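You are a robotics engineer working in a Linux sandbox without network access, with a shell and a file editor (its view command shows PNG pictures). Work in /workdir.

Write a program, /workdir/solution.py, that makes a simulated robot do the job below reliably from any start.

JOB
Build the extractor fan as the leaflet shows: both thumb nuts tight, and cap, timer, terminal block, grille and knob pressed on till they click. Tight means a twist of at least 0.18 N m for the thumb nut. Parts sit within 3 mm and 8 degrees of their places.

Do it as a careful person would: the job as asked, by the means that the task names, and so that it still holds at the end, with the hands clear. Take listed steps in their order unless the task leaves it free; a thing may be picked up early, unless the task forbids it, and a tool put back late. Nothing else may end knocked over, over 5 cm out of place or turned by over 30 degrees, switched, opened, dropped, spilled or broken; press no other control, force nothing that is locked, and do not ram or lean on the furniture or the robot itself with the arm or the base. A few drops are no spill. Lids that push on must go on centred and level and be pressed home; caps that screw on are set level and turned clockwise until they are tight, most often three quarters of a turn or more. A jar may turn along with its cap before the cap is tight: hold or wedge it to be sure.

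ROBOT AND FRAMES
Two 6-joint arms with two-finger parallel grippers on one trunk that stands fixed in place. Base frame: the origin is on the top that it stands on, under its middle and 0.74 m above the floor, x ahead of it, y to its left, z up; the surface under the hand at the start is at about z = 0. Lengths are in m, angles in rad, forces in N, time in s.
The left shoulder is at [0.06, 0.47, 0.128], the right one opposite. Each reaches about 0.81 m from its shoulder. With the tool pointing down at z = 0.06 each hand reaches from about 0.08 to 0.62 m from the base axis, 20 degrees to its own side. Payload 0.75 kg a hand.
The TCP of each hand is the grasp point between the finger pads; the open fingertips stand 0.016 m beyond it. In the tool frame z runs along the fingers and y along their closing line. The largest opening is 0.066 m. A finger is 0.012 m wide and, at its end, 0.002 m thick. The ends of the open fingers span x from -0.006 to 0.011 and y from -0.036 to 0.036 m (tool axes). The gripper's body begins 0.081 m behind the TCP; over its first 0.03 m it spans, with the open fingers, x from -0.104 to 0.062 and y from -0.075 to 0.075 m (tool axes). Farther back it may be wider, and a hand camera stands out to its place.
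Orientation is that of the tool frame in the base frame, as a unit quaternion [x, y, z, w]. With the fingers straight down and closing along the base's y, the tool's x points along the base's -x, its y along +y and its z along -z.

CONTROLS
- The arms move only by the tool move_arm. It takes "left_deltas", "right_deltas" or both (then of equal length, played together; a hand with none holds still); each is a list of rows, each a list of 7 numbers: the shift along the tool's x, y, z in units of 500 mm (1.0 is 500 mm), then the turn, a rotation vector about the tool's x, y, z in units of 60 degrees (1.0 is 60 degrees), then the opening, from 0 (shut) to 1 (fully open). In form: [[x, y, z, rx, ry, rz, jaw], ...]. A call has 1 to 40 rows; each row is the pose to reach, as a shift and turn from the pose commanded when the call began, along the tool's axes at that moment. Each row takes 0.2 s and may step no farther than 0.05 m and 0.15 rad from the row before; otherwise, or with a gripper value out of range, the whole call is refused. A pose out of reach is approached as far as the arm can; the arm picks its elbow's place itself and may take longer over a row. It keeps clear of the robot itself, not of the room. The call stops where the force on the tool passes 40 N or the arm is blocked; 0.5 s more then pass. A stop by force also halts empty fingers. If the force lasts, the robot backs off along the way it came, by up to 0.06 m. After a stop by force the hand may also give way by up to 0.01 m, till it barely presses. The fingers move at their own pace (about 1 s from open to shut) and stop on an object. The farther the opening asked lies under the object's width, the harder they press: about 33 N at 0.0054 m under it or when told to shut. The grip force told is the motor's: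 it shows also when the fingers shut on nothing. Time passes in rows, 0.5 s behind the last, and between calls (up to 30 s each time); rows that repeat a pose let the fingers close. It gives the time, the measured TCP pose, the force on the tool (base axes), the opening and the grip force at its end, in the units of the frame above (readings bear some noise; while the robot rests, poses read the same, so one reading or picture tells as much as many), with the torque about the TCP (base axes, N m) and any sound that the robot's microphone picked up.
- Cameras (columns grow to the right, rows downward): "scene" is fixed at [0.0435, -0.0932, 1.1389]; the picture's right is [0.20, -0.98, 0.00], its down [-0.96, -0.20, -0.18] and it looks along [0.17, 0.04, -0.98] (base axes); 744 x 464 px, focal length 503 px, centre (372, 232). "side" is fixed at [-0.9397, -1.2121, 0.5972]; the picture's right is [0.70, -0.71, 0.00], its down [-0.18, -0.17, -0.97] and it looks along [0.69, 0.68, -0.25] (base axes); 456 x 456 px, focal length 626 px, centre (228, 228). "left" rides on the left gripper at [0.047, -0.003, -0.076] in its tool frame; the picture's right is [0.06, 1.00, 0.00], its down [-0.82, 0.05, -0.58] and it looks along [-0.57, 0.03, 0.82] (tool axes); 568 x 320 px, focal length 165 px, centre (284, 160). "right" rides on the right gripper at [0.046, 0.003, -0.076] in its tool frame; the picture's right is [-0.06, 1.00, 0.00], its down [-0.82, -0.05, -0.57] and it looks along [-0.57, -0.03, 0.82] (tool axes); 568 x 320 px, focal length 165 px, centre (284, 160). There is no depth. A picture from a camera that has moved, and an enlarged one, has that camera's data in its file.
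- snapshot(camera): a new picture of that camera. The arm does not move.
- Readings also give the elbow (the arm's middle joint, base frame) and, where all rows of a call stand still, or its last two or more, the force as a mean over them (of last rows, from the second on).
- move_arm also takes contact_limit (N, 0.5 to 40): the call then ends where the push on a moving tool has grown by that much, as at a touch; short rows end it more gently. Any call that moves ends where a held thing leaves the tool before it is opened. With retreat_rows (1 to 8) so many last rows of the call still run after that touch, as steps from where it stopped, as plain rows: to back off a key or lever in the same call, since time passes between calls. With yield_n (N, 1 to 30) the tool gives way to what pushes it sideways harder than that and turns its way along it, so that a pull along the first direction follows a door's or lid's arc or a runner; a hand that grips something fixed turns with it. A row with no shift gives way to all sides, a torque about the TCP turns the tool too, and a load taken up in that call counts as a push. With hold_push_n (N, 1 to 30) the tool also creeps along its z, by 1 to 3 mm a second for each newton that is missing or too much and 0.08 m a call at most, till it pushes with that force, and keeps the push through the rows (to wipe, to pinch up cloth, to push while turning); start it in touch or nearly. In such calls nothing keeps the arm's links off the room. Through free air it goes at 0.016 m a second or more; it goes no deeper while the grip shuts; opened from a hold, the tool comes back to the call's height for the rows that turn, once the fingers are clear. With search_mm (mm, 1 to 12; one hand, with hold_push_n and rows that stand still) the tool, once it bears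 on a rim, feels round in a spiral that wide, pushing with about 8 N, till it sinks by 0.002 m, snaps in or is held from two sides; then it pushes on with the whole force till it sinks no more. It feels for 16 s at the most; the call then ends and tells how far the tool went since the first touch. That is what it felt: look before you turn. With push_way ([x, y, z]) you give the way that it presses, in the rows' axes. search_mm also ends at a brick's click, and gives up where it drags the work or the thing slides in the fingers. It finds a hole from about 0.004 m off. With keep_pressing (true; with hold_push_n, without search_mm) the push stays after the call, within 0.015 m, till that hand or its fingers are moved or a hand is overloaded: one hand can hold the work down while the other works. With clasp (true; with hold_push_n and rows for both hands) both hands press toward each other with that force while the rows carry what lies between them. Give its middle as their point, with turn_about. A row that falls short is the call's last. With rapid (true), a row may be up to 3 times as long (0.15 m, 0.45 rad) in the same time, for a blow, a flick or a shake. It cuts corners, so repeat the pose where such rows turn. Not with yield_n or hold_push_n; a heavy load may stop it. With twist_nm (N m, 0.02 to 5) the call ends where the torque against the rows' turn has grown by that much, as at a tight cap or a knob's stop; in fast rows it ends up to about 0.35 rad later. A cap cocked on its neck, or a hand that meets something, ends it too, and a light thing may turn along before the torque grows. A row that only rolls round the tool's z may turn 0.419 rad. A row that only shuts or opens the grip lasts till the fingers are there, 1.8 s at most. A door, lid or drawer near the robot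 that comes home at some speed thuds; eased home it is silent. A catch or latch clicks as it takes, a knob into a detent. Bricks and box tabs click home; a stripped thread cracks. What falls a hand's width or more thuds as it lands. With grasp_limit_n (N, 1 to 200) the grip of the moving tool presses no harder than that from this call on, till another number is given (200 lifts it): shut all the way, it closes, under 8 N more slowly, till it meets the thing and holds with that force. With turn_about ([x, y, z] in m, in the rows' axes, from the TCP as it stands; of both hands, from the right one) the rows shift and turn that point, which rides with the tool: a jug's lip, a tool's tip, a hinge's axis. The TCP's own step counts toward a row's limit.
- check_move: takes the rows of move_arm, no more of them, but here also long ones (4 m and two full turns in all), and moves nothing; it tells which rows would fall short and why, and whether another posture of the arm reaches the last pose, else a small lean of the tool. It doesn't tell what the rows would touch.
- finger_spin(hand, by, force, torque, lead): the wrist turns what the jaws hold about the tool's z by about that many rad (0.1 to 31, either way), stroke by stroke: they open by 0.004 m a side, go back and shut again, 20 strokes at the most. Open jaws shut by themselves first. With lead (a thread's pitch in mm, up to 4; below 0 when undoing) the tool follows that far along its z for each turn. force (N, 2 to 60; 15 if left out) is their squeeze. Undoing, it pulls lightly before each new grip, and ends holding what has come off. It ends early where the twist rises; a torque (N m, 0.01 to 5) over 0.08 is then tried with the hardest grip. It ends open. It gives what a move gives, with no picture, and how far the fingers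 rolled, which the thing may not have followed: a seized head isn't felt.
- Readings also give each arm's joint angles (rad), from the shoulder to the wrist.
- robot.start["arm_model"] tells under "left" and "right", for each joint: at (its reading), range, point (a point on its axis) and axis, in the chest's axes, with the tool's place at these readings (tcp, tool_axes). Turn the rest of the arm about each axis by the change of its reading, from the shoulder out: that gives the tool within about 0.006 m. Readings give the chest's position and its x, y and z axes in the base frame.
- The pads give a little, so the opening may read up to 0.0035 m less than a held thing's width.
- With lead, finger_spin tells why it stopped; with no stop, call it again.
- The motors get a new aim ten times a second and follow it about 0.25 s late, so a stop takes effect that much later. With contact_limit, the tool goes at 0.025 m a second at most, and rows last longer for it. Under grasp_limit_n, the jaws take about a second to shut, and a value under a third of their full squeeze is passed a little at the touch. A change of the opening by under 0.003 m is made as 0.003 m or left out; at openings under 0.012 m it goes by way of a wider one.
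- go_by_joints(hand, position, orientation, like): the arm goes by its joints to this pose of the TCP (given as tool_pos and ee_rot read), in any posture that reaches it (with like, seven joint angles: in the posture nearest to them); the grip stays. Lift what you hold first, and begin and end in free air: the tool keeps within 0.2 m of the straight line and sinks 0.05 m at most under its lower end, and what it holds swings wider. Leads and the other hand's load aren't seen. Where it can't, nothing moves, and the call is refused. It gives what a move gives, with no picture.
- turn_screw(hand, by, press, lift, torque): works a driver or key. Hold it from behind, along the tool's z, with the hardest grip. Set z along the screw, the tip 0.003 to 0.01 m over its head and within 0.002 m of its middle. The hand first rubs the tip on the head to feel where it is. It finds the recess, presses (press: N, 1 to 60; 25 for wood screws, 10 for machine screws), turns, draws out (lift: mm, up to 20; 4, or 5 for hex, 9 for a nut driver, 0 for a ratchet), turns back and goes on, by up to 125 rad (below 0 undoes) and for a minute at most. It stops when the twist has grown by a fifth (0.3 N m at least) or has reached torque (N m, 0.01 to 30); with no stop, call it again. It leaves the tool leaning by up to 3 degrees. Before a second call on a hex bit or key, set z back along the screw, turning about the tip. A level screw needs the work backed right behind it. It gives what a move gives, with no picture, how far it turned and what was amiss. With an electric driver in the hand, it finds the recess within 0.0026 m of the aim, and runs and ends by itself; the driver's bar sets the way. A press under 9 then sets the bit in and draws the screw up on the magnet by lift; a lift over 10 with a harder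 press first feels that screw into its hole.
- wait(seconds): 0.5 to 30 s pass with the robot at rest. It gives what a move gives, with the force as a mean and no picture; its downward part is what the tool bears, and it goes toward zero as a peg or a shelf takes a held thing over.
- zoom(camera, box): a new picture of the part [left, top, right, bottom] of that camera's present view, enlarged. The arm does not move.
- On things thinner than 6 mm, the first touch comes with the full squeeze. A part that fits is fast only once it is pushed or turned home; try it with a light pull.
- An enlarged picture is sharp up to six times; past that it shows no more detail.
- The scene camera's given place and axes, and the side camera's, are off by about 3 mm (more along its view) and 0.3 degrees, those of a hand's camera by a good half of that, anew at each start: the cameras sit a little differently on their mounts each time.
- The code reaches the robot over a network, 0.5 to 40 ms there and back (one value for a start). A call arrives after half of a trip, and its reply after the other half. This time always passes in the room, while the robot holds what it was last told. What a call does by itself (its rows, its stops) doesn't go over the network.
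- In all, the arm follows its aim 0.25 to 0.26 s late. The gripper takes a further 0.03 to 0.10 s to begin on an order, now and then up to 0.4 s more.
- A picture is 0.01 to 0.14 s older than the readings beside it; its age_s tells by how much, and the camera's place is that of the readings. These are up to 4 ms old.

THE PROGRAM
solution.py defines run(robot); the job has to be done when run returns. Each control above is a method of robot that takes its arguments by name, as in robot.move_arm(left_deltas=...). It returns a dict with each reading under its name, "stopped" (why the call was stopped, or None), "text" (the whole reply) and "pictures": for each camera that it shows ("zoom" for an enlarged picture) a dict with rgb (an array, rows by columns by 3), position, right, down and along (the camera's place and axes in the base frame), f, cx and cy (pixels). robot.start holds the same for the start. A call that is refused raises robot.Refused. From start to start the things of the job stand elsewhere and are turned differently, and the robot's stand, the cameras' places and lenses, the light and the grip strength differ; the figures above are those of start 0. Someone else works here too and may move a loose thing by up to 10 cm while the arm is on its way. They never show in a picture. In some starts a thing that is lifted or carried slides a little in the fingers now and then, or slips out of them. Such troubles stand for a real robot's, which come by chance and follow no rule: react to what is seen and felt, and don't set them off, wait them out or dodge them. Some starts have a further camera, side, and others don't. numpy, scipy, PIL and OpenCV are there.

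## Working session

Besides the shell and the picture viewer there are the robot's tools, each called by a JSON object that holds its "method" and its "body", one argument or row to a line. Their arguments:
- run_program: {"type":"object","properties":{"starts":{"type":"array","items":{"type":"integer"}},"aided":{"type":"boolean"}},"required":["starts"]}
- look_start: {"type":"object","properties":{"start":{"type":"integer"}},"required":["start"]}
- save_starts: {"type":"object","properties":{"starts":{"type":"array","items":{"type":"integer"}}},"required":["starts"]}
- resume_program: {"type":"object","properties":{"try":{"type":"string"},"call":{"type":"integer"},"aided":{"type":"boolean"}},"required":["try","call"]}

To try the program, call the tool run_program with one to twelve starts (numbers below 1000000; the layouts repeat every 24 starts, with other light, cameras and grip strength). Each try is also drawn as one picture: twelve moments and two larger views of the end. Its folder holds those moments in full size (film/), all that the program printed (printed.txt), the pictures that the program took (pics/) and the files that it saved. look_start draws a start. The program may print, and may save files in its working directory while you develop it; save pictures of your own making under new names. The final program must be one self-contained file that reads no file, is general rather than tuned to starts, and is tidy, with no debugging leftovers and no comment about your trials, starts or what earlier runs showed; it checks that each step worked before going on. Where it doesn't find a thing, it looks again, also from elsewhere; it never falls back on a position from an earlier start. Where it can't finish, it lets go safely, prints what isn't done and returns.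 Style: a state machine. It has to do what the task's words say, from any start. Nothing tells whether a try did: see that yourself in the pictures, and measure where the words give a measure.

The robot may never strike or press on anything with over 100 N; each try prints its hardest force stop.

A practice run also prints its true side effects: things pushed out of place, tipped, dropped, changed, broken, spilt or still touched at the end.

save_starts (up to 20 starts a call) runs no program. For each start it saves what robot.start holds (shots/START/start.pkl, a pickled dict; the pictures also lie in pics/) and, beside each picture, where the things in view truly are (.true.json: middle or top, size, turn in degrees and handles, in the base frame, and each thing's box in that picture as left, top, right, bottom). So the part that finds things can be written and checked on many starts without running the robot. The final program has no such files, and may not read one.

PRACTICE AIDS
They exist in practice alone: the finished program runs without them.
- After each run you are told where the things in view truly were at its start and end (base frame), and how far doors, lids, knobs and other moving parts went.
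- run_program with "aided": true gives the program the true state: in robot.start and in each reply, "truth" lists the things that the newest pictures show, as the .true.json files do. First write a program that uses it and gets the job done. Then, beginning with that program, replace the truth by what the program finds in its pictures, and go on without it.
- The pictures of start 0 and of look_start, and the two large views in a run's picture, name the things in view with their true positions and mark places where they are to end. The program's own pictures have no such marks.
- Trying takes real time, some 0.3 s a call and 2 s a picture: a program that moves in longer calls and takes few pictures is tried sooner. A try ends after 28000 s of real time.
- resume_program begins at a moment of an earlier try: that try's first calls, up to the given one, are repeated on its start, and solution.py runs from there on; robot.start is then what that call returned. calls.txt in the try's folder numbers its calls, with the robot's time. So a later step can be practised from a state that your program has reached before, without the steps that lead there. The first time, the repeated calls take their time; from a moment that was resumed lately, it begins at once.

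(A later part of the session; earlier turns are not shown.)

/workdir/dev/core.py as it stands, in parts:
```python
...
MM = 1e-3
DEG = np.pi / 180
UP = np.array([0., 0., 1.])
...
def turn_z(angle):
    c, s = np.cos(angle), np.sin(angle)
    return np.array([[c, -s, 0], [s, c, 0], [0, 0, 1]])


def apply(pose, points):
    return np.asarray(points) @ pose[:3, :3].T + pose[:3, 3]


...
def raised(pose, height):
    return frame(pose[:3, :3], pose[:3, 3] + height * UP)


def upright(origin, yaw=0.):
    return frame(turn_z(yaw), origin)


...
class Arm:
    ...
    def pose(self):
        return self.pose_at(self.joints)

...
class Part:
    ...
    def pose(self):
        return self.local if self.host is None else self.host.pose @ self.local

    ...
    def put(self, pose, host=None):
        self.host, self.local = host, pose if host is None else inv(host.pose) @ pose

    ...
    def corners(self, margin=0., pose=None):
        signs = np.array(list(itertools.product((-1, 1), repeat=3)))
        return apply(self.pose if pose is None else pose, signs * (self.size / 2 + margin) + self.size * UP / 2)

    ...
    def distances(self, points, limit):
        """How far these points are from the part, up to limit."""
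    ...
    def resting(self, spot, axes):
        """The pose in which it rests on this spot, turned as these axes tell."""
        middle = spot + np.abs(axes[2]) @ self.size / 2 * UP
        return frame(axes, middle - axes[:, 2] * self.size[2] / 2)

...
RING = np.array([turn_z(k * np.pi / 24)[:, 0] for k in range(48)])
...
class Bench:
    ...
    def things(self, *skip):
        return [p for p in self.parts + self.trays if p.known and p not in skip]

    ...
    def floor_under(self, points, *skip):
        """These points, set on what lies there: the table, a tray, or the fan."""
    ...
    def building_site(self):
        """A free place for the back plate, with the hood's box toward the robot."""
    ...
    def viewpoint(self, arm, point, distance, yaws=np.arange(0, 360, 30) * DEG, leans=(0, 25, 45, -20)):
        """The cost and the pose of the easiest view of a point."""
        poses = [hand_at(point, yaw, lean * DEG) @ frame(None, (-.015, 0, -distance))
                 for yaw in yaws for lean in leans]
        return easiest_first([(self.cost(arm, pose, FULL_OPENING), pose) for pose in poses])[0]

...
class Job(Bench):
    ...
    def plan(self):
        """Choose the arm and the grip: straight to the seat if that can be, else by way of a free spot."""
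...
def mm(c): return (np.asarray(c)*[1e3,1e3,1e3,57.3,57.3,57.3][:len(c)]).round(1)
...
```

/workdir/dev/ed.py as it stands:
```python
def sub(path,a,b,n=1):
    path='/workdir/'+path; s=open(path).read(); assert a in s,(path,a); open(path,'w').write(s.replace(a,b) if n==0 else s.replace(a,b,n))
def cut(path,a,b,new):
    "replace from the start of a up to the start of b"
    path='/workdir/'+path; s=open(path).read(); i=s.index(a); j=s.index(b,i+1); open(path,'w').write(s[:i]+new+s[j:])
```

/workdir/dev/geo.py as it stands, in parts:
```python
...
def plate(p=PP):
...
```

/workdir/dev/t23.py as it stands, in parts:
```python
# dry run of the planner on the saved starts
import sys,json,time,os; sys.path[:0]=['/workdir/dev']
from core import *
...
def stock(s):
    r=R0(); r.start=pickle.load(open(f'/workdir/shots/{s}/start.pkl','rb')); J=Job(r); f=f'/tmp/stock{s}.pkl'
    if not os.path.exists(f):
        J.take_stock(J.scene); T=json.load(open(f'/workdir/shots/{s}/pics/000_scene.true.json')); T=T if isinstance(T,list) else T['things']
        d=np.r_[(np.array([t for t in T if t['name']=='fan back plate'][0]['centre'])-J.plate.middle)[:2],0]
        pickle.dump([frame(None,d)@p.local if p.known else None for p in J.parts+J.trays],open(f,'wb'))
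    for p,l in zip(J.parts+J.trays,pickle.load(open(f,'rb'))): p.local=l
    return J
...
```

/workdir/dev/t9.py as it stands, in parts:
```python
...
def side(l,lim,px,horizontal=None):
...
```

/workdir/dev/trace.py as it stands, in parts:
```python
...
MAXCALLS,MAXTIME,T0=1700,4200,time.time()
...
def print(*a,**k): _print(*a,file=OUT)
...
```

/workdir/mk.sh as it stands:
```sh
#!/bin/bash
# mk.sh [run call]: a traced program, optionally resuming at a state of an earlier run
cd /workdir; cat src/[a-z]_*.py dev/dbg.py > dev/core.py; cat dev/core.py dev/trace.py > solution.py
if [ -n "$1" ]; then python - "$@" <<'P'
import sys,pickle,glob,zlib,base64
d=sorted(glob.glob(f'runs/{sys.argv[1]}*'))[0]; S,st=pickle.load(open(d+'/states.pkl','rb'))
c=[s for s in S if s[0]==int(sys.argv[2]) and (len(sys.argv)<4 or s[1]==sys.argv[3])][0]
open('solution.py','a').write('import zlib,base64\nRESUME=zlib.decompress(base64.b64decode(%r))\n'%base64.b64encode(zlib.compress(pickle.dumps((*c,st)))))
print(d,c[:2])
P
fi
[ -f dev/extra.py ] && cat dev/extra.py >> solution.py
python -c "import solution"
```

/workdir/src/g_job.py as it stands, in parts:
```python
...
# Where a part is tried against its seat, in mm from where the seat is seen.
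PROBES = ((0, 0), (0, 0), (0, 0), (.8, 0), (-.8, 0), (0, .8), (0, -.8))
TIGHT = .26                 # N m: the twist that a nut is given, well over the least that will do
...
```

{"method": "resume_program", "body": {
  "try": "034_start42",
  "call": 546,
  "aided": true
}}

```text
start 42: the program ran to its end; ended at 1591 s after 527 calls; force stops 0; side effects: none; picture: runs/035_start42/film.png
truly, at the start (base frame, m): fan back plate middle [0.288, 0.105, 0.04], turned -90.0 degrees; fan motor middle [0.42, 0.28, 0.03], turned -90.0 degrees; impeller middle [0.388, 0.417, 0.014], turned -84.0 degrees; capacitor middle [0.249, 0.325, 0.023], turned 75.0 degrees; fan hood middle [0.392, -0.178, 0.047], turned -89.0 degrees; filter pad middle [0.251, -0.245, 0.013], turned -89.0 degrees; spinner cap middle [0.365, 0.33, 0.011], turned -90.0 degrees; timer module middle [0.329, 0.279, 0.017], turned -62.0 degrees; terminal block middle [0.198, 0.291, 0.008], turned -82.0 degrees; thumb nut middle [0.275, -0.094, 0.012], turned 125.0 degrees; thumb nut middle [0.154, -0.174, 0.008], turned -4.0 degrees; round grille middle [0.279, 0.421, 0.022], turned -90.0 degrees; timer knob middle [0.329, 0.335, 0.011], turned -170.0 degrees; purple face cloth middle [0.347, -0.433, 0.018], its own corners [[0.353, -0.424, 0.003], [0.462, -0.379, 0.003], [0.301, -0.505, 0.003], [0.203, -0.389, 0.004]], 34% lying open; bathroom cleaner spray middle [0.437, -0.722, 0.25], turned -8.0 degrees; green parts tray middle [0.345, 0.355, 0.006], turned -90.0 degrees
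truly, at the end (base frame, m): fan back plate middle [0.324, 0.134, 0.04], turned 112.0 degrees; fan motor middle [0.333, 0.112, 0.031], turned -180.0 degrees; impeller middle [0.333, 0.112, 0.039], turned 172.0 degrees; capacitor middle [0.301, 0.196, 0.024], turned -18.0 degrees; fan hood middle [0.323, 0.134, 0.047], turned 112.0 degrees; filter pad middle [0.251, -0.245, 0.013], turned -89.0 degrees; spinner cap middle [0.333, 0.112, 0.055], turned 177.0 degrees; timer module middle [0.259, 0.179, 0.021], turned -68.0 degrees; terminal block middle [0.329, 0.208, 0.019], turned 112.0 degrees; thumb nut middle [0.275, -0.094, 0.012], turned 125.0 degrees; thumb nut middle [0.35, 0.233, 0.074], turned 78.0 degrees; round grille middle [0.28, 0.447, 0.022], turned -89.0 degrees; timer knob middle [0.33, 0.361, 0.011], turned -169.0 degrees; purple face cloth middle [0.347, -0.433, 0.018], its own corners [[0.353, -0.424, 0.003], [0.462, -0.379, 0.003], [0.301, -0.505, 0.003], [0.203, -0.389, 0.004]], 34% lying open; green parts tray middle [0.346, 0.382, 0.006], turned -90.0 degrees; bathroom cleaner spray middle [0.437, -0.722, 0.25], turned -8.0 degrees
undo
-0.07: -0.27 -0.284  | -0.14: -0.56 -0.615  | -0.25: -0.44 -0.534  | -0.35: -0.48 -0.519  | -0.48: -0.26 -0.261  | -0.56: -0.32 -0.383  | -0.67: -0.23 -0.272  | 
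do
-0.56: 0.27 0.272  | -0.37: 0.11 0.149  | -0.18: -0.09 -0.077  | -0.07: 0.37 0.497  | 0.15: 0.04 0.032  | air
0.14: 0.03 0.097  | 0.29: 0.01 0.078  | 0.44: 0.03 0.063  | 0.31: -0.01 -0.079  | 0.15: -0.01 -0.016  | 0.00: 0.01 -0.046  | 
undo
-0.05: -0.38 -0.487  | -0.15: -0.52 -0.531  | -0.25: -0.39 -0.473  | -0.37: -0.28 -0.288  | -0.47: -0.34 -0.325  | -0.55: -0.39 -0.486  | -0.69: -0.10 -0.116  | 
do
-0.54: 0.05 0.115  | -0.41: 0.46 0.513  | -0.23: 0.50 0.458  | -0.05: 0.26 0.262  | air
0.14: 0.02 0.071  | 0.29: -0.03 0.085  | 0.44: -0.02 0.045  | 0.30: -0.04 -0.060  | 0.15: -0.02 -0.024  | -0.00: -0.01 0.012  | 
undo
-0.05: -0.45 -0.550  | -0.17: -0.35 -0.372  | -0.28: -0.29 -0.259  | -0.37: -0.24 -0.300  | -0.45: -0.49 -0.528  | -0.55: -0.47 -0.572  | -0.67: -0.29 -0.317  | 
do
-0.56: 0.21 0.273  | -0.40: 0.43 0.417  | -0.20: 0.06 0.079  | -0.05: 0.29 0.293  | air
0.13: 0.03 0.075  | 0.29: 0.10 0.051  | 0.44: 0.05 0.058  | 0.30: -0.07 -0.113  | 0.15: -0.05 -0.111  | 0.00: -0.07 -0.103  | 
undo
-0.08: -0.16 -0.214  | -0.16: -0.32 -0.420  | -0.24: -0.47 -0.544  | -0.35: -0.41 -0.521  | -0.47: -0.23 -0.244  | -0.56: -0.30 -0.355  | -0.65: -0.33 -0.448  | 
do
-0.53: 0.04 0.068  | -0.39: 0.37 0.381  | air
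0.13: 0.02 0.093  | 0.29: 0.01 0.089  | 0.44: -0.03 0.001  | 0.30: -0.05 -0.060  | 0.15: -0.06 -0.071  | 0.00: -0.03 -0.068  | 
undo
-0.08: -0.20 -0.222  | -0.16: -0.36 -0.423  | -0.24: -0.54 -0.634  | -0.35: -0.50 -0.561  | -0.48: -0.26 -0.263  | -0.57: -0.28 -0.336  | -0.66: -0.34 -0.408  | 
do
-0.55: 0.10 0.157  | -0.38: 0.24 0.220  | the held thing left the tool; the commanded pose is now the measured one
thumb nut: stopped in row 3 (left hand): the held thing left the tool; the commanded pose is now the measured one
thumb nut: stopped in row 3 (left hand): the held thing left the tool; the commanded pose is now the measured one
thumb nut: stopped in row 3 (left hand): the held thing left the tool; the commanded pose is now the measured one
thumb nut: stopped in row 3 (left hand): the held thing left the tool; the commanded pose is now the measured one
thumb nut: stopped in row 3 (left hand): the held thing left the tool; the commanded pose is now the measured one
Not done: thumb nut, thumb nut, filter pad, knob, grille
 left: ['thumb nut', 'thumb nut', 'filter pad', 'knob', 'grille']
```

```bash
cd /workdir; head -c 1500 runs/035_start42/printed.txt; echo; head -30 runs/035_start42/trace.txt | cut -c1-200; rm dev/extra.py
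```

```text
air
0.15: 0.02 0.025  | 0.30: 0.02 0.025  | 0.46: 0.00 -0.056  | 0.31: 0.04 -0.090  | 0.16: -0.01 -0.063  | 0.01: 0.02 -0.099  | 
undo
-0.08: -0.19 -0.299  | -0.17: -0.31 -0.392  | -0.27: -0.28 -0.342  | -0.37: -0.26 -0.388  | -0.47: -0.26 -0.335  | -0.57: -0.27 -0.331  | -0.68: -0.15 -0.209  | 
do
-0.56: 0.20 0.267  | -0.39: 0.23 0.303  | -0.22: 0.30 0.315  | -0.05: 0.29 0.302  | 0.11: 0.33 0.410  | 0.28: 0.37 0.400  | 0.44: 0.40 0.427  | 0.61: 0.40 0.450  | 0.78: 0.42 0.485  | 0.95: 0.45 0.472  | 1.12: 0.45 0.485  | 1.28: 0.51 0.561  | 1.46: 0.51 0.502  | 1.65: 0.29 0.284  | 1.82: 0.32 0.281  | 1.97: 0.45 0.434  | 2.17: 0.29 0.203  | 2.32: 0.35 0.379  | 2.50: 0.23 0.274  | 2.68: 0.16 0.146  | 2.84: 0.30 0.275  | air
0.15: -0.02 -0.004  | 0.29: 0.00 0.078  | 0.45: 0.00 0.000  | 0.29: 0.00 0.043  | 0.15: -0.02 -0.051  | -0.00: 0.01 0.003  | 
undo
-0.09: -0.08 -0.181  | -0.17: -0.32 -0.339  | -0.26: -0.37 -0.441  | -0.37: -0.31 -0.348  | -0.48: -0.14 -0.213  | -0.57: -0.30 -0.351  | -0.66: -0.31 -0.401  | 
do
-0.55: 0.17 0.184  | -0.38: -0.07 0.193  | -0.21: 0.15 0.210  | -0.02: -0.04 -0.021  | 0.13: 0.16 0.168  | air
0.14: 0.02 0.093  | 0.29: 0.04 0.087  | 0.44: 0.07 0.091  | 0.30: -0.03 0.022  | 0.15: 0.06 0.043  | -0.00: 0.00 0.001  | 
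undo
-0.07: -0.28 -0.302  | -0.14: -0.51 -0.583  | -0.25: -0.47 -0.525  | -0.38: -0.17 -0.153  | -0.48: -0.21 -0.215  | -0.56: -0.29 -0.399  | -0.67: -0.24 -0.253  | 
do
-0.55: 0.18 0.258  | -0.37: 0.16 0.172  | air
0.14: 0.01 0.089  | 0.29: 
    see 0 hood 0.76 [ 0.4  0.2  0.6 -0.  -0.2  0. ]
    see 1 thumb nut 0.65 [ 0.4 -0.1 -0.9 -0.   0.  -0. ]
    settle 0.7 1.4 0.7 [ 0.3  0.6 -0.4  0.1 -0.2  0.1]
    grip 0.0254 33.0
    ! 590 ['stopped in row 3 (left hand): the held thing left the tool; the commanded pose is now the measured one']
thumb nut: stopped in row 3 (left hand): the held thing left the tool; the commanded pose is now the measured one
[590] recover thumb nut t=954
[594] survey thumb nut t=958
    regain [-0.  10.5 10.  -3.4 -1.3  1.1]
    stock 2 []
[601] inspect thumb nut t=974
    see 3 hood 0.78 [-3.5 -0.9 -0.1 -0.  -0.   1.3]
    see 4 thumb nut 0.62 [-0.2 -0.   0.8 -0.   0.   0. ]
    settle 0.8 1.0 0.5 [-0.5  0.  -0.9 -0.1  0.2 -0.5]
    grip 0.0257 33.1
    ! 630 ['stopped in row 3 (left hand): the held thing left the tool; the commanded pose is now the measured one']
thumb nut: stopped in row 3 (left hand): the held thing left the tool; the commanded pose is now the measured one
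[630] recover thumb nut t=1011
[632] survey thumb nut t=1013
    regain [-2.8  8.  14.8  1.6 -9.4 -0.8]
    stock 5 [('back plate', [280.0, 90.0]), ('motor', [303.0, 88.0]), ('impeller', [303.0, 88.0]), ('cap', [303.0, 88.0]), ('terminal block', [217.0, 130.0]), ('capacitor', [214.0, 98.0]), ('timer', [
[636] inspect thumb nut t=1019
    see 6 hood 0.78 [-0.3 -0.2  0.2 -0.  -0.1 -0.1]
    see 7 thumb nut 0.67 [-0.1  0.2  0.1 -0.  -0.  -0. ]
    settle 0.9 0.8 0.6 [ 0.5  0.4 -1.4  0.2  0.3  0.2]
    grip 0.0254 32.3
    ! 662 ['stopped in row 3 (left hand): the held thing left the tool; the commanded pose is now the measured one']
thumb nut: stopped in row 3 (left hand): the held thing left the tool; the commanded pose is now the measured one
[662] recover thumb nut t=1054
[664] survey thumb nut t=1056
```

```bash
cd /workdir; cat > /tmp/e1.py <<'E'
import sys; sys.path[:0]=['/workdir/dev']
from ed import *
sub('src/g_job.py',"PROBES = ((0, 0), (0, 0), (0, 0), (.8, 0), (-.8, 0), (0, .8), (0, -.8))","PROBES = ((0, 0), (0, 0), (0, .8), (0, 0), (.8, 0), (-.8, 0), (0, -.8), (0, 0))")
E
python /tmp/e1.py; ./mk.sh; cat dev/t23.py; grep -h -E "^    stock [0-9]+ \[\('" runs/03[124]*/trace.txt | sed -e "s/('thumb nut', None),\? \?//g" -e 's/stock [0-9]*//' | grep -v '\[\]' | cut -c1-120 | sort | uniq -c | head -40
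```

```text
# dry run of the planner on the saved starts
import sys,json,time,os; sys.path[:0]=['/workdir/dev']
from core import *
class R0:
    class Refused(Exception): pass
N=[0]; _l=Bench.leads_on
def lo(*a): N[0]+=1; return _l(*a)
Bench.leads_on=lo
def stock(s):
    r=R0(); r.start=pickle.load(open(f'/workdir/shots/{s}/start.pkl','rb')); J=Job(r); f=f'/tmp/stock{s}.pkl'
    if not os.path.exists(f):
        J.take_stock(J.scene); T=json.load(open(f'/workdir/shots/{s}/pics/000_scene.true.json')); T=T if isinstance(T,list) else T['things']
        d=np.r_[(np.array([t for t in T if t['name']=='fan back plate'][0]['centre'])-J.plate.middle)[:2],0]
        pickle.dump([frame(None,d)@p.local if p.known else None for p in J.parts+J.trays],open(f,'wb'))
    for p,l in zip(J.parts+J.trays,pickle.load(open(f,'rb'))): p.local=l
    return J
if __name__=='__main__':
  for s in map(int,sys.argv[1:]):
    J=stock(s); t0=time.time(); site=J.building_site(); J.plate.put(site); J.todo.pop(0); out=f'{s:2d} {mm(site[:2,3]).round()}'
    rng=np.random.default_rng(s)
    while J.todo:
        p=J.part; out+=f' {p.name[:4]}:'
        if not p.known: out+='?'; J.todo.pop(0); continue
        if p.sides==2 and not stands(p) and rng.random()<.5: p.put(p.pose@frame(np.diag([1,-1,-1]),p.size*UP))
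        for k in range(5):
            try: J.plan()
            except Trouble: out+='FAIL'; break
            lean=np.arccos(np.clip(-(p.pose@J.grip)[2,2],-1,1))/DEG
            out+=J.arm.side[0]+('%d'%round(lean) if lean>2 else '')
            if J.spot is None: break
            p.put(J.spot); out+='>'+(f'({N[0]})' if N[0]>1 else ''); N[0]=0
        if J.spot is None:
            p.put(p.on.pose@J.easiest_seat(J.arm,p,J.grip,J.opening)[1],p.on)
        else: p.put(p.on.pose@upright(p.seat),p.on)
        J.todo.pop(0)
    print(out,'%ds'%(time.time()-t0),flush=True)
      1      [('back plate', [274.0, 60.0]), ('motor', [297.0, 54.0]), ('impeller', [296.0, 54.0]), ('cap', [296.0, 54.0]), ('te
      1      [('back plate', [274.0, 77.0]), ('motor', [298.0, 75.0]), ('impeller', [298.0, 75.0]), ('cap', [298.0, 75.0]), ('te
      1      [('back plate', [277.0, 81.0]), ('motor', [301.0, 82.0]), ('impeller', [301.0, 82.0]), ('cap', [301.0, 82.0]), ('te
      1      [('back plate', [283.0, 94.0]), ('motor', [306.0, 95.0]), ('impeller', [306.0, 95.0]), ('cap', [307.0, 94.0]), ('te
      1      [('cap', [411.0, 431.0])]
      1      [('capacitor', [105.0, 310.0])]
      1      [('filter pad', None)]
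      1      [('grille', [278.0, 326.0])]
      1      [('grille', [370.0, 411.0])]
      1      [('impeller', [365.0, 408.0])]
      1      [('impeller', [394.0, 457.0])]
      1      [('timer', [302.0, 312.0])]
```

```bash
cd /workdir; cat > dev/t42.py <<'E'
# planner dry run with each part moved by up to 10 cm
import sys; sys.path[:0]=['/workdir/dev']
from t23 import *
seed=int(sys.argv[1]); T0=time.time(); F=[]; n=0
for s in map(int,sys.argv[2:]):
    J=stock(s); site=J.building_site(); J.plate.put(site); J.todo.pop(0); rng=np.random.default_rng(s+100*seed)
    while J.todo:
        p=J.part
        for rep in range(2 if p.known else 0):
            home=p.pose.copy()
            for _ in range(200):
                d=turn_z(rng.uniform(0,7))[:,0]*rng.uniform(.04,.1); spot=(p.middle+d)*[1,1,0]
                axes=home[:3,:3]; cand=p.resting(spot,axes)
                rim=(p.corners(0,cand)*[1,1,0]) if p.sides else spot+RING[::4]*p.size[0]/2
                fl=J.floor_under(np.vstack([rim,spot]),p)[:,2]
                if np.ptp(fl)>MM or fl[0]>.005 or spot[0]>.52: continue
                cand=raised(cand,fl[0]); pts=apply(cand,p.shape.points[::5]); pts=pts[pts[:,2]>fl[0]+.0055]
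                if min(q.distances(pts,.01).min() for q in [J.fixed,*J.things(p)])>.005: break
            else: continue
            p.put(cand); n+=1; out=''; t0=time.time(); at=cand.copy()
            for k in range(5):
                if min(J.viewpoint(a,p.middle,.06+p.size[0]/2)[0] for a in J.arms)==np.inf: out+='NOVIEW'; break
                try: J.plan()
                except Trouble: out+='FAIL'; break
                lean=np.arccos(np.clip(-(p.pose@J.grip)[2,2],-1,1))/DEG
                out+=J.arm.side[0]+('%d'%round(lean) if lean>2 else '')
                if J.spot is None: break
                p.put(J.spot); out+='>'
            else: out+='LOOP'
            if any(w in out for w in('FAIL','NOVIEW','LOOP')) or time.time()-t0>25:
                print(s,p.name,mm(apply(at,p.size*UP/2)).round(),'stands' if at[2,2]>.9 else 'lies',out,'%ds'%(time.time()-t0),flush=True); F.append((s,J.parts.index(p),at,[q.local if q.host is None else q.pose for q in J.parts+J.trays]))
            p.put(home)
        p.put(p.on.pose@upright(p.seat),p.on); J.todo.pop(0)
    pickle.dump(F,open(f'/tmp/mc{seed}.pkl','wb'))
    if time.time()-T0>480: break
print('tried',n,'last',s)
E
export OMP_NUM_THREADS=1 OPENBLAS_NUM_THREADS=1; (timeout 570 python dev/t42.py 1 0 1 2 3 4 5 6 7 8 9 & timeout 570 python dev/t42.py 2 11 12 13 14 15 16 17 18 19 10; wait)
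```

```text
tried 238 last 10
tried 240 last 9
```

{"method": "run_program", "body": {
  "starts": [24,28,29,31,35,37,38,39,51,56],
  "aided": true
}}

```text
start 24: the program ran to its end; ended at 1567 s after 941 calls; force stops 0; side effects: none; picture: runs/036_start24/film.png
truly, at the start (base frame, m): fan back plate middle [0.322, 0.075, 0.04], turned 5.0 degrees; fan motor middle [0.426, 0.293, 0.03], turned 31.0 degrees; impeller middle [0.403, 0.413, 0.014], turned -90.0 degrees; capacitor middle [0.168, 0.257, 0.019], turned 132.0 degrees; fan hood middle [0.396, -0.184, 0.047], turned -95.0 degrees; filter pad middle [0.249, -0.237, 0.013], turned -95.0 degrees; spinner cap middle [0.33, 0.251, 0.011], turned 60.0 degrees; timer module middle [0.315, 0.317, 0.017], turned -70.0 degrees; terminal block middle [0.258, 0.25, 0.012], turned -20.0 degrees; thumb nut middle [0.15, -0.171, 0.008], turned 99.0 degrees; thumb nut middle [0.224, -0.176, 0.012], turned -31.0 degrees; round grille middle [0.279, 0.421, 0.022], turned -90.0 degrees; timer knob middle [0.196, 0.423, 0.007], turned 125.0 degrees; purple face cloth middle [0.347, -0.433, 0.018], its own corners [[0.353, -0.424, 0.003], [0.462, -0.379, 0.003], [0.301, -0.505, 0.003], [0.203, -0.389, 0.004]], 34% lying open; bathroom cleaner spray middle [0.437, -0.722, 0.25], turned -8.0 degrees; sanitiser spray middle [0.308, -0.731, 0.25], turned -5.0 degrees
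truly, at the end (base frame, m): fan back plate middle [0.271, 0.106, 0.04], turned -177.0 degrees; fan motor middle [0.295, 0.108, 0.031], turned 5.0 degrees; impeller middle [0.295, 0.109, 0.039], turned -147.0 degrees; capacitor middle [0.205, 0.104, 0.024], turned 134.0 degrees; fan hood middle [0.271, 0.107, 0.047], turned -177.0 degrees; filter pad middle [0.295, 0.108, 0.075], turned -23.0 degrees; spinner cap middle [0.295, 0.108, 0.055], turned 83.0 degrees; timer module middle [0.208, 0.06, 0.021], turned -177.0 degrees; terminal block middle [0.203, 0.135, 0.019], turned -177.0 degrees; thumb nut middle [0.185, 0.163, 0.074], turned -39.0 degrees; thumb nut middle [0.356, 0.049, 0.074], turned -104.0 degrees; round grille middle [0.295, 0.108, 0.085], turned -135.0 degrees; timer knob middle [0.221, 0.068, 0.089], turned 55.0 degrees; purple face cloth middle [0.347, -0.433, 0.018], its own corners [[0.353, -0.424, 0.003], [0.462, -0.379, 0.003], [0.301, -0.505, 0.003], [0.203, -0.389, 0.004]], 34% lying open; green parts tray middle [0.345, 0.355, 0.006], turned -90.0 degrees; bathroom cleaner spray middle [0.437, -0.722, 0.25], turned -8.0 degrees
 left: []

start 28: the program ran to its end; ended at 1509 s after 918 calls; force stops 0; side effects: none; picture: runs/036_start28/film.png
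truly, at the start (base frame, m): fan back plate middle [0.396, 0.079, 0.04], turned 171.0 degrees; fan motor middle [0.421, 0.3, 0.03], turned -89.0 degrees; impeller middle [0.401, 0.433, 0.014], turned -89.0 degrees; capacitor middle [0.176, 0.289, 0.019], turned 118.0 degrees; fan hood middle [0.4, -0.175, 0.047], turned -90.0 degrees; filter pad middle [0.258, -0.24, 0.013], turned -90.0 degrees; spinner cap middle [0.415, 0.359, 0.011], turned -12.0 degrees; timer module middle [0.355, 0.293, 0.017], turned -70.0 degrees; terminal block middle [0.276, 0.278, 0.012], turned -166.0 degrees; thumb nut middle [0.166, -0.197, 0.008], turned -135.0 degrees; thumb nut middle [0.152, -0.09, 0.008], turned 147.0 degrees; round grille middle [0.292, 0.426, 0.022], turned 12.0 degrees; timer knob middle [0.315, 0.353, 0.011], turned -89.0 degrees; purple face cloth middle [0.347, -0.433, 0.018], its own corners [[0.353, -0.424, 0.003], [0.462, -0.379, 0.003], [0.301, -0.505, 0.003], [0.203, -0.389, 0.004]], 34% lying open; bathroom cleaner spray middle [0.437, -0.722, 0.25], turned -8.0 degrees; green parts tray middle [0.344, 0.374, 0.006], turned -89.0 degrees
truly, at the end (base frame, m): fan back plate middle [0.28, 0.102, 0.04], turned 179.0 degrees; fan motor middle [0.304, 0.102, 0.031], turned -109.0 degrees; impeller middle [0.303, 0.102, 0.039], turned -138.0 degrees; capacitor middle [0.214, 0.105, 0.024], turned 117.0 degrees; fan hood middle [0.28, 0.102, 0.047], turned 179.0 degrees; filter pad middle [0.304, 0.101, 0.075], turned -51.0 degrees; timer module middle [0.213, 0.06, 0.021], turned 179.0 degrees; terminal block middle [0.214, 0.136, 0.019], turned 179.0 degrees; thumb nut middle [0.361, 0.039, 0.074], turned 76.0 degrees; thumb nut middle [0.199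, 0.165, 0.074], turned 32.0 degrees; round grille middle [0.304, 0.101, 0.085], turned -22.0 degrees; timer knob middle [0.228, 0.066, 0.089], turned -132.0 degrees; purple face cloth middle [0.347, -0.433, 0.018], its own corners [[0.353, -0.424, 0.003], [0.462, -0.379, 0.003], [0.301, -0.505, 0.003], [0.203, -0.389, 0.004]], 34% lying open; green parts tray middle [0.344, 0.374, 0.006], turned -89.0 degrees; bathroom cleaner spray middle [0.437, -0.722, 0.25], turned -8.0 degrees; sanitiser spray middle [0.308, -0.731, 0.25], turned -5.0 degrees
 left: []

start 29: the program ran to its end; ended at 1499 s after 899 calls; force stops 0; side effects: none; picture: runs/036_start29/film.png
truly, at the start (base frame, m): fan back plate middle [0.29, 0.1, 0.04], turned -26.0 degrees; fan motor middle [0.439, 0.29, 0.03], turned -87.0 degrees; impeller middle [0.416, 0.423, 0.014], turned -87.0 degrees; capacitor middle [0.285, 0.274, 0.023], turned -87.0 degrees; fan hood middle [0.4, -0.175, 0.047], turned -90.0 degrees; filter pad middle [0.258, -0.24, 0.013], turned -90.0 degrees; spinner cap middle [0.382, 0.338, 0.011], turned -87.0 degrees; timer module middle [0.36, 0.277, 0.02], turned -87.0 degrees; terminal block middle [0.196, 0.296, 0.008], turned 95.0 degrees; thumb nut middle [0.24, -0.149, 0.012], turned 41.0 degrees; thumb nut middle [0.16, -0.101, 0.008], turned 24.0 degrees; round grille middle [0.292, 0.425, 0.022], turned -87.0 degrees; timer knob middle [0.313, 0.332, 0.011], turned -116.0 degrees; purple face cloth middle [0.347, -0.433, 0.018], its own corners [[0.353, -0.424, 0.003], [0.462, -0.379, 0.003], [0.301, -0.505, 0.003], [0.203, -0.389, 0.004]], 34% lying open; bathroom cleaner spray middle [0.437, -0.722, 0.25], turned -8.0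 degrees; sanitiser spray middle [0.308, -0.731, 0.25], turned -5.0 degrees
truly, at the end (base frame, m): fan back plate middle [0.279, 0.104, 0.04], turned -179.0 degrees; fan motor middle [0.303, 0.105, 0.031], turned -121.0 degrees; impeller middle [0.303, 0.105, 0.039], turned -132.0 degrees; capacitor middle [0.213, 0.105, 0.024], turned -110.0 degrees; fan hood middle [0.279, 0.104, 0.047], turned -179.0 degrees; filter pad middle [0.303, 0.105, 0.075], turned -33.0 degrees; spinner cap middle [0.303, 0.105, 0.055], turned -118.0 degrees; timer module middle [0.214, 0.06, 0.021], turned -178.0 degrees; terminal block middle [0.212, 0.136, 0.019], turned -178.0 degrees; thumb nut middle [0.363, 0.044, 0.074], turned -80.0 degrees; thumb nut middle [0.196, 0.164, 0.074], turned -49.0 degrees; round grille middle [0.303, 0.105, 0.085], turned -134.0 degrees; timer knob middle [0.227, 0.067, 0.089], turned -147.0 degrees; purple face cloth middle [0.347, -0.433, 0.018], its own corners [[0.353, -0.424, 0.003], [0.462, -0.379, 0.003], [0.301, -0.505, 0.003], [0.203, -0.389, 0.004]], 34% lying open; green parts tray middle [0.361, 0.362, 0.006], turned -87.0 degrees; bathroom cleaner spray middle [0.437, -0.722, 0.25], turned -8.0 degrees
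 left: []

start 31: the program ran to its end; ended at 1519 s after 916 calls; force stops 0; side effects: none; picture: runs/036_start31/film.png
truly, at the start (base frame, m): fan back plate middle [0.316, 0.084, 0.04], turned 19.0 degrees; fan motor middle [0.42, 0.288, 0.03], turned -96.0 degrees; impeller middle [0.418, 0.423, 0.014], turned -96.0 degrees; capacitor middle [0.177, 0.279, 0.019], turned -172.0 degrees; fan hood middle [0.4, -0.175, 0.047], turned -90.0 degrees; filter pad middle [0.258, -0.248, 0.013], turned -27.0 degrees; spinner cap middle [0.371, 0.344, 0.011], turned -96.0 degrees; timer module middle [0.336, 0.301, 0.017], turned -26.0 degrees; terminal block middle [0.268, 0.278, 0.012], turned 11.0 degrees; thumb nut middle [0.156, -0.122, 0.008], turned 166.0 degrees; thumb nut middle [0.169, -0.068, 0.008], turned 145.0 degrees; round grille middle [0.296, 0.445, 0.022], turned -96.0 degrees; timer knob middle [0.304, 0.369, 0.011], turned 168.0 degrees; purple face cloth middle [0.347, -0.433, 0.018], its own corners [[0.353, -0.424, 0.003], [0.462, -0.379, 0.003], [0.301, -0.505, 0.003], [0.203, -0.389, 0.004]], 34% lying open; bathroom cleaner spray middle [0.437, -0.722, 0.25], turned -8.0 degrees; sanitiser spray middle [0.308, -0.731, 0.25], turned -5.0 degrees
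truly, at the end (base frame, m): fan back plate middle [0.27, 0.099, 0.04], turned -179.0 degrees; fan motor middle [0.294, 0.1, 0.031], turned -122.0 degrees; impeller middle [0.294, 0.1, 0.039], turned -157.0 degrees; fan hood middle [0.27, 0.099, 0.047], turned -179.0 degrees; filter pad middle [0.294, 0.099, 0.075], turned 47.0 degrees; spinner cap middle [0.294, 0.1, 0.055], turned -136.0 degrees; timer module middle [0.205, 0.055, 0.021], turned -178.0 degrees; terminal block middle [0.204, 0.131, 0.019], turned -179.0 degrees; thumb nut middle [0.187, 0.16, 0.074], turned 79.0 degrees; thumb nut middle [0.353, 0.038, 0.074], turned 43.0 degrees; round grille middle [0.294, 0.099, 0.085], turned -153.0 degrees; timer knob middle [0.218, 0.062, 0.089], turned 111.0 degrees; purple face cloth middle [0.347, -0.433, 0.018], its own corners [[0.353, -0.424, 0.003], [0.462, -0.379, 0.003], [0.301, -0.505, 0.003], [0.203, -0.389, 0.004]], 34% lying open; green parts tray middle [0.354, 0.371, 0.006], turned -96.0 degrees; bathroom cleaner spray middle [0.437, -0.722, 0.25], turned -8.0 degrees; sanitiser spray middle [0.308, -0.731, 0.25], turned -5.0 degrees
filter pad: the filter pad is not where it was
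 left: []

start 35: the program ran to its end; ended at 1608 s after 969 calls; force stops 0; side effects: none; picture: runs/036_start35/film.png
truly, at the start (base frame, m): fan back plate middle [0.277, 0.097, 0.04], turned 152.0 degrees; fan motor middle [0.432, 0.306, 0.03], turned 129.0 degrees; impeller middle [0.414, 0.419, 0.014], turned -86.0 degrees; capacitor middle [0.172, 0.343, 0.019], turned 73.0 degrees; fan hood middle [0.408, -0.182, 0.047], turned -92.0 degrees; filter pad middle [0.263, -0.242, 0.013], turned -92.0 degrees; spinner cap middle [0.396, 0.249, 0.011], turned -22.0 degrees; timer module middle [0.34, 0.27, 0.02], turned -90.0 degrees; terminal block middle [0.175, 0.292, 0.008], turned -167.0 degrees; thumb nut middle [0.16, -0.098, 0.008], turned -164.0 degrees; thumb nut middle [0.241, -0.14, 0.012], turned 136.0 degrees; round grille middle [0.279, 0.421, 0.022], turned -90.0 degrees; timer knob middle [0.323, 0.328, 0.011], turned 85.0 degrees; purple face cloth middle [0.347, -0.433, 0.018], its own corners [[0.353, -0.424, 0.003], [0.462, -0.379, 0.003], [0.301, -0.505, 0.003], [0.203, -0.389, 0.004]], 34% lying open; bathroom cleaner spray middle [0.437, -0.722, 0.25], turned -8.0 degrees; sanitiser spray middle [0.308, -0.731, 0.25], turned -5.0 degrees
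truly, at the end (base frame, m): fan back plate middle [0.269, 0.097, 0.04], turned 180.0 degrees; fan motor middle [0.293, 0.097, 0.031], turned 102.0 degrees; impeller middle [0.293, 0.097, 0.039], turned -142.0 degrees; capacitor middle [0.203, 0.099, 0.024], turned 47.0 degrees; fan hood middle [0.268, 0.096, 0.047], turned 180.0 degrees; filter pad middle [0.293, 0.097, 0.075], turned -54.0 degrees; spinner cap middle [0.293, 0.097, 0.055], turned 12.0 degrees; timer module middle [0.203, 0.054, 0.021], turned -180.0 degrees; terminal block middle [0.203, 0.13, 0.019], turned 180.0 degrees; thumb nut middle [0.187, 0.159, 0.074], turned 58.0 degrees; thumb nut middle [0.351, 0.035, 0.074], turned 96.0 degrees; round grille middle [0.292, 0.096, 0.085], turned -136.0 degrees; timer knob middle [0.216, 0.061, 0.089], turned 44.0 degrees; purple face cloth middle [0.347, -0.433, 0.018], its own corners [[0.353, -0.424, 0.003], [0.462, -0.379, 0.003], [0.301, -0.505, 0.003], [0.203, -0.389, 0.004]], 34% lying open; green parts tray middle [0.345, 0.355, 0.006], turned -90.0 degrees; bathroom cleaner spray middle [0.437, -0.722, 0.25], turned -8.0 degrees
 left: []

start 37: the program ran to its end; ended at 1694 s after 1042 calls; force stops 0; side effects: none; picture: runs/036_start37/film.png
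truly, at the start (base frame, m): fan back plate middle [0.376, 0.084, 0.04], turned 23.0 degrees; fan motor middle [0.42, 0.28, 0.03], turned -90.0 degrees; impeller middle [0.403, 0.413, 0.014], turned -90.0 degrees; capacitor middle [0.271, 0.321, 0.023], turned -178.0 degrees; fan hood middle [0.4, -0.175, 0.047], turned -90.0 degrees; filter pad middle [0.258, -0.24, 0.013], turned -90.0 degrees; spinner cap middle [0.351, 0.244, 0.011], turned -81.0 degrees; timer module middle [0.43, 0.332, 0.017], turned -10.0 degrees; terminal block middle [0.203, 0.331, 0.008], turned -111.0 degrees; thumb nut middle [0.165, -0.214, 0.008], turned 54.0 degrees; thumb nut middle [0.272, -0.106, 0.012], turned 14.0 degrees; round grille middle [0.279, 0.421, 0.022], turned -90.0 degrees; timer knob middle [0.315, 0.335, 0.011], turned -90.0 degrees; purple face cloth middle [0.347, -0.433, 0.018], its own corners [[0.353, -0.424, 0.003], [0.462, -0.379, 0.003], [0.301, -0.505, 0.003], [0.203, -0.389, 0.004]], 34% lying open; bathroom cleaner spray middle [0.437, -0.722, 0.25], turned -8.0 degrees; sanitiser spray middle [0.308, -0.731, 0.25], turned -5.0 degrees
truly, at the end (base frame, m): fan back plate middle [0.273, 0.106, 0.04], turned -179.0 degrees; fan motor middle [0.297, 0.106, 0.031], turned -38.0 degrees; impeller middle [0.297, 0.107, 0.039], turned -136.0 degrees; capacitor middle [0.207, 0.107, 0.024], turned 157.0 degrees; fan hood middle [0.272, 0.105, 0.047], turned -179.0 degrees; filter pad middle [0.296, 0.105, 0.075], turned -30.0 degrees; spinner cap middle [0.297, 0.106, 0.055], turned -46.0 degrees; timer module middle [0.208, 0.062, 0.021], turned 1.0 degrees; terminal block middle [0.206, 0.138, 0.019], turned -179.0 degrees; thumb nut middle [0.19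, 0.166, 0.074], turned -62.0 degrees; thumb nut middle [0.356, 0.045, 0.074], turned -47.0 degrees; round grille middle [0.296, 0.106, 0.085], turned -138.0 degrees; timer knob middle [0.221, 0.069, 0.089], turned -139.0 degrees; purple face cloth middle [0.347, -0.433, 0.018], its own corners [[0.353, -0.424, 0.003], [0.462, -0.379, 0.003], [0.301, -0.505, 0.003], [0.203, -0.389, 0.004]], 34% lying open; green parts tray middle [0.345, 0.355, 0.006], turned -90.0 degrees; bathroom cleaner spray middle [0.437, -0.722, 0.25], turned -8.0 degrees
truly, parts that move: brown carton back bottom flap turns from 90 (shut) to 0 (open) degrees: 0 at the start, 0 to 0 on the way, 0 at the end
motor: it does not go in
 left: []

start 38: the program ran to its end; ended at 1467 s after 897 calls; force stops 0; side effects: none; picture: runs/036_start38/film.png
truly, at the start (base frame, m): fan back plate middle [0.299, 0.087, 0.04], turned 94.0 degrees; fan motor middle [0.431, 0.288, 0.03], turned -89.0 degrees; impeller middle [0.412, 0.421, 0.014], turned -89.0 degrees; capacitor middle [0.276, 0.277, 0.023], turned -89.0 degrees; fan hood middle [0.408, -0.173, 0.047], turned -89.0 degrees; filter pad middle [0.268, -0.241, 0.013], turned -89.0 degrees; spinner cap middle [0.426, 0.348, 0.011], turned 171.0 degrees; timer module middle [0.351, 0.278, 0.02], turned -89.0 degrees; terminal block middle [0.26, 0.316, 0.012], turned 42.0 degrees; thumb nut middle [0.296, -0.082, 0.012], turned -84.0 degrees; thumb nut middle [0.187, -0.067, 0.008], turned 102.0 degrees; round grille middle [0.288, 0.428, 0.022], turned -89.0 degrees; timer knob middle [0.32, 0.355, 0.011], turned 90.0 degrees; purple face cloth middle [0.347, -0.433, 0.018], its own corners [[0.353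, -0.424, 0.003], [0.462, -0.379, 0.003], [0.301, -0.505, 0.003], [0.203, -0.389, 0.004]], 34% lying open; bathroom cleaner spray middle [0.437, -0.722, 0.25], turned -8.0 degrees; blue parts tray middle [0.358, -0.174, 0.006], turned -89.0 degrees
truly, at the end (base frame, m): fan back plate middle [0.278, 0.104, 0.04], turned -179.0 degrees; fan motor middle [0.302, 0.104, 0.031], turned -123.0 degrees; impeller middle [0.302, 0.104, 0.039], turned -133.0 degrees; capacitor middle [0.212, 0.106, 0.024], turned -110.0 degrees; fan hood middle [0.278, 0.103, 0.047], turned -179.0 degrees; filter pad middle [0.302, 0.103, 0.075], turned -36.0 degrees; timer module middle [0.213, 0.06, 0.022], turned -179.0 degrees; terminal block middle [0.212, 0.136, 0.019], turned -179.0 degrees; thumb nut middle [0.361, 0.043, 0.074], turned -145.0 degrees; thumb nut middle [0.195, 0.165, 0.074], turned 44.0 degrees; round grille middle [0.302, 0.104, 0.085], turned -135.0 degrees; timer knob middle [0.226, 0.067, 0.089], turned 43.0 degrees; purple face cloth middle [0.347, -0.433, 0.018], its own corners [[0.353, -0.424, 0.003], [0.462, -0.379, 0.003], [0.301, -0.505, 0.003], [0.203, -0.389, 0.004]], 34% lying open; green parts tray middle [0.355, 0.363, 0.006], turned -89.0 degrees; bathroom cleaner spray middle [0.437, -0.722, 0.25], turned -8.0 degrees; sanitiser spray middle [0.308, -0.731, 0.25], turned -5.0 degrees
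truly, parts that move: brown carton back bottom flap turns from 90 (shut) to 0 (open) degrees: 0 at the start, 0 to 0 on the way, 0 at the end
 left: []

start 39: the program ran to its end; ended at 1471 s after 885 calls; force stops 0; side effects: none; picture: runs/036_start39/film.png
truly, at the start (base frame, m): fan back plate middle [0.412, 0.098, 0.04], turned -86.0 degrees; fan motor middle [0.42, 0.28, 0.03], turned -90.0 degrees; impeller middle [0.403, 0.413, 0.014], turned -90.0 degrees; capacitor middle [0.265, 0.27, 0.023], turned -90.0 degrees; fan hood middle [0.4, -0.175, 0.047], turned -90.0 degrees; filter pad middle [0.258, -0.24, 0.013], turned -90.0 degrees; spinner cap middle [0.365, 0.33, 0.011], turned -90.0 degrees; timer module middle [0.34, 0.27, 0.02], turned -90.0 degrees; terminal block middle [0.179, 0.278, 0.008], turned 136.0 degrees; thumb nut middle [0.166, -0.21, 0.008], turned 49.0 degrees; thumb nut middle [0.165, -0.076, 0.008], turned -7.0 degrees; round grille middle [0.287, 0.387, 0.022], turned -45.0 degrees; timer knob middle [0.307, 0.491, 0.007], turned 58.0 degrees; purple face cloth middle [0.347, -0.433, 0.018], its own corners [[0.353, -0.424, 0.003], [0.462, -0.379, 0.003], [0.301, -0.505, 0.003], [0.203, -0.389, 0.004]], 34% lying open; bathroom cleaner spray middle [0.437, -0.722, 0.25], turned -8.0 degrees; sanitiser spray middle [0.308, -0.731, 0.25], turned -5.0 degrees
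truly, at the end (base frame, m): fan back plate middle [0.278, 0.111, 0.04], turned -176.0 degrees; fan motor middle [0.301, 0.113, 0.031], turned -114.0 degrees; impeller middle [0.301, 0.113, 0.039], turned -137.0 degrees; capacitor middle [0.211, 0.108, 0.024], turned -108.0 degrees; fan hood middle [0.277, 0.11, 0.047], turned -176.0 degrees; filter pad middle [0.301, 0.112, 0.075], turned -94.0 degrees; spinner cap middle [0.301, 0.113, 0.055], turned -113.0 degrees; timer module middle [0.215, 0.063, 0.021], turned -176.0 degrees; terminal block middle [0.209, 0.139, 0.019], turned -176.0 degrees; thumb nut middle [0.364, 0.055, 0.074], turned -72.0 degrees; thumb nut middle [0.192, 0.167, 0.074], turned -133.0 degrees; round grille middle [0.301, 0.112, 0.085], turned -85.0 degrees; timer knob middle [0.228, 0.071, 0.089], turned 81.0 degrees; purple face cloth middle [0.347, -0.433, 0.018], its own corners [[0.353, -0.424, 0.003], [0.462, -0.379, 0.003], [0.301, -0.505, 0.003], [0.203, -0.389, 0.004]], 34% lying open; green parts tray middle [0.345, 0.355, 0.006], turned -90.0 degrees; bathroom cleaner spray middle [0.437, -0.722, 0.25], turned -8.0 degrees
filter pad: the filter pad is not where it was
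 left: []

start 51: the program ran to its end; ended at 1618 s after 947 calls; force stops 0; side effects: none; picture: runs/036_start51/film.png
truly, at the start (base frame, m): fan back plate middle [0.264, 0.093, 0.04], turned -156.0 degrees; fan motor middle [0.414, 0.3, 0.03], turned -94.0 degrees; impeller middle [0.406, 0.434, 0.014], turned -94.0 degrees; capacitor middle [0.168, 0.351, 0.019], turned 52.0 degrees; fan hood middle [0.409, -0.171, 0.047], turned -90.0 degrees; filter pad middle [0.267, -0.236, 0.013], turned -90.0 degrees; spinner cap middle [0.363, 0.354, 0.011], turned -94.0 degrees; timer module middle [0.305, 0.303, 0.017], turned -68.0 degrees; terminal block middle [0.169, 0.284, 0.008], turned -37.0 degrees; thumb nut middle [0.179, -0.072, 0.008], turned -89.0 degrees; thumb nut middle [0.189, -0.149, 0.008], turned -49.0 degrees; round grille middle [0.283, 0.45, 0.022], turned -94.0 degrees; timer knob middle [0.313, 0.362, 0.011], turned -94.0 degrees; purple face cloth middle [0.347, -0.433, 0.018], its own corners [[0.353, -0.424, 0.003], [0.462, -0.379, 0.003], [0.301, -0.505, 0.003], [0.203, -0.389, 0.004]], 34% lying open; bathroom cleaner spray middle [0.437, -0.722, 0.25], turned -8.0 degrees; sanitiser spray middle [0.308, -0.731, 0.25], turned -5.0 degrees
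truly, at the end (base frame, m): fan back plate middle [0.277, 0.098, 0.04], turned -179.0 degrees; fan motor middle [0.301, 0.099, 0.031], turned -119.0 degrees; impeller middle [0.3, 0.099, 0.039], turned -106.0 degrees; capacitor middle [0.211, 0.099, 0.024], turned 19.0 degrees; fan hood middle [0.276, 0.098, 0.047], turned -179.0 degrees; filter pad middle [0.301, 0.099, 0.075], turned -33.0 degrees; spinner cap middle [0.301, 0.099, 0.055], turned -137.0 degrees; timer module middle [0.211, 0.054, 0.021], turned -179.0 degrees; terminal block middle [0.21, 0.131, 0.019], turned -179.0 degrees; thumb nut middle [0.194, 0.159, 0.074], turned 146.0 degrees; thumb nut middle [0.36, 0.038, 0.074], turned -39.0 degrees; round grille middle [0.3, 0.098, 0.085], turned -150.0 degrees; timer knob middle [0.225, 0.061, 0.089], turned -137.0 degrees; purple face cloth middle [0.347, -0.433, 0.018], its own corners [[0.353, -0.424, 0.003], [0.462, -0.379, 0.003], [0.301, -0.505, 0.003], [0.203, -0.389, 0.004]], 34% lying open; green parts tray middle [0.345, 0.38, 0.006], turned -94.0 degrees; bathroom cleaner spray middle [0.437, -0.722, 0.25], turned -8.0 degrees
impeller: the impeller is not where it was
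capacitor: it is not where it was seen
capacitor: it is not where it was seen
capacitor: there is no way to take it
capacitor: it is not where it was seen
 left: []

start 56: the program ran to its end; ended at 1479 s after 884 calls; force stops 0; side effects: none; picture: runs/036_start56/film.png
truly, at the start (base frame, m): fan back plate middle [0.384, 0.124, 0.04], turned 0.0 degrees; fan motor middle [0.425, 0.335, 0.03], turned -89.0 degrees; impeller middle [0.406, 0.467, 0.014], turned -89.0 degrees; capacitor middle [0.18, 0.315, 0.019], turned -164.0 degrees; fan hood middle [0.409, -0.132, 0.047], turned -90.0 degrees; filter pad middle [0.267, -0.197, 0.013], turned -90.0 degrees; spinner cap middle [0.369, 0.384, 0.011], turned -89.0 degrees; timer module middle [0.345, 0.323, 0.02], turned -89.0 degrees; terminal block middle [0.244, 0.378, 0.012], turned 24.0 degrees; thumb nut middle [0.184, -0.084, 0.008], turned -37.0 degrees; thumb nut middle [0.253, -0.061, 0.012], turned -141.0 degrees; round grille middle [0.282, 0.473, 0.022], turned -89.0 degrees; timer knob middle [0.319, 0.388, 0.011], turned -89.0 degrees; bathroom cleaner spray middle [0.437, -0.672, 0.25], turned -8.0 degrees; purple face cloth middle [0.347, -0.383, 0.018], its own corners [[0.353, -0.374, 0.003], [0.462, -0.329, 0.003], [0.301, -0.455, 0.003], [0.203, -0.339, 0.004]], 34% lying open; sanitiser spray middle [0.308, -0.681, 0.25], turned -5.0 degrees
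truly, at the end (base frame, m): fan back plate middle [0.277, 0.103, 0.04], turned 179.0 degrees; fan motor middle [0.3, 0.103, 0.031], turned -124.0 degrees; impeller middle [0.3, 0.103, 0.039], turned -149.0 degrees; capacitor middle [0.211, 0.106, 0.024], turned -179.0 degrees; fan hood middle [0.276, 0.102, 0.047], turned 179.0 degrees; filter pad middle [0.3, 0.101, 0.075], turned -32.0 degrees; spinner cap middle [0.3, 0.103, 0.055], turned -125.0 degrees; timer module middle [0.21, 0.061, 0.021], turned 179.0 degrees; terminal block middle [0.211, 0.137, 0.019], turned 179.0 degrees; thumb nut middle [0.196, 0.166, 0.074], turned -152.0 degrees; thumb nut middle [0.358, 0.04, 0.074], turned 103.0 degrees; round grille middle [0.3, 0.102, 0.085], turned -149.0 degrees; timer knob middle [0.223, 0.067, 0.089], turned -146.0 degrees; purple face cloth middle [0.347, -0.383, 0.018], its own corners [[0.353, -0.374, 0.003], [0.462, -0.329, 0.003], [0.301, -0.455, 0.003], [0.203, -0.339, 0.004]], 34% lying open; bathroom cleaner spray middle [0.437, -0.672, 0.25], turned -8.0 degrees; sanitiser spray middle [0.308, -0.681, 0.25], turned -5.0 degrees
 left: []
```

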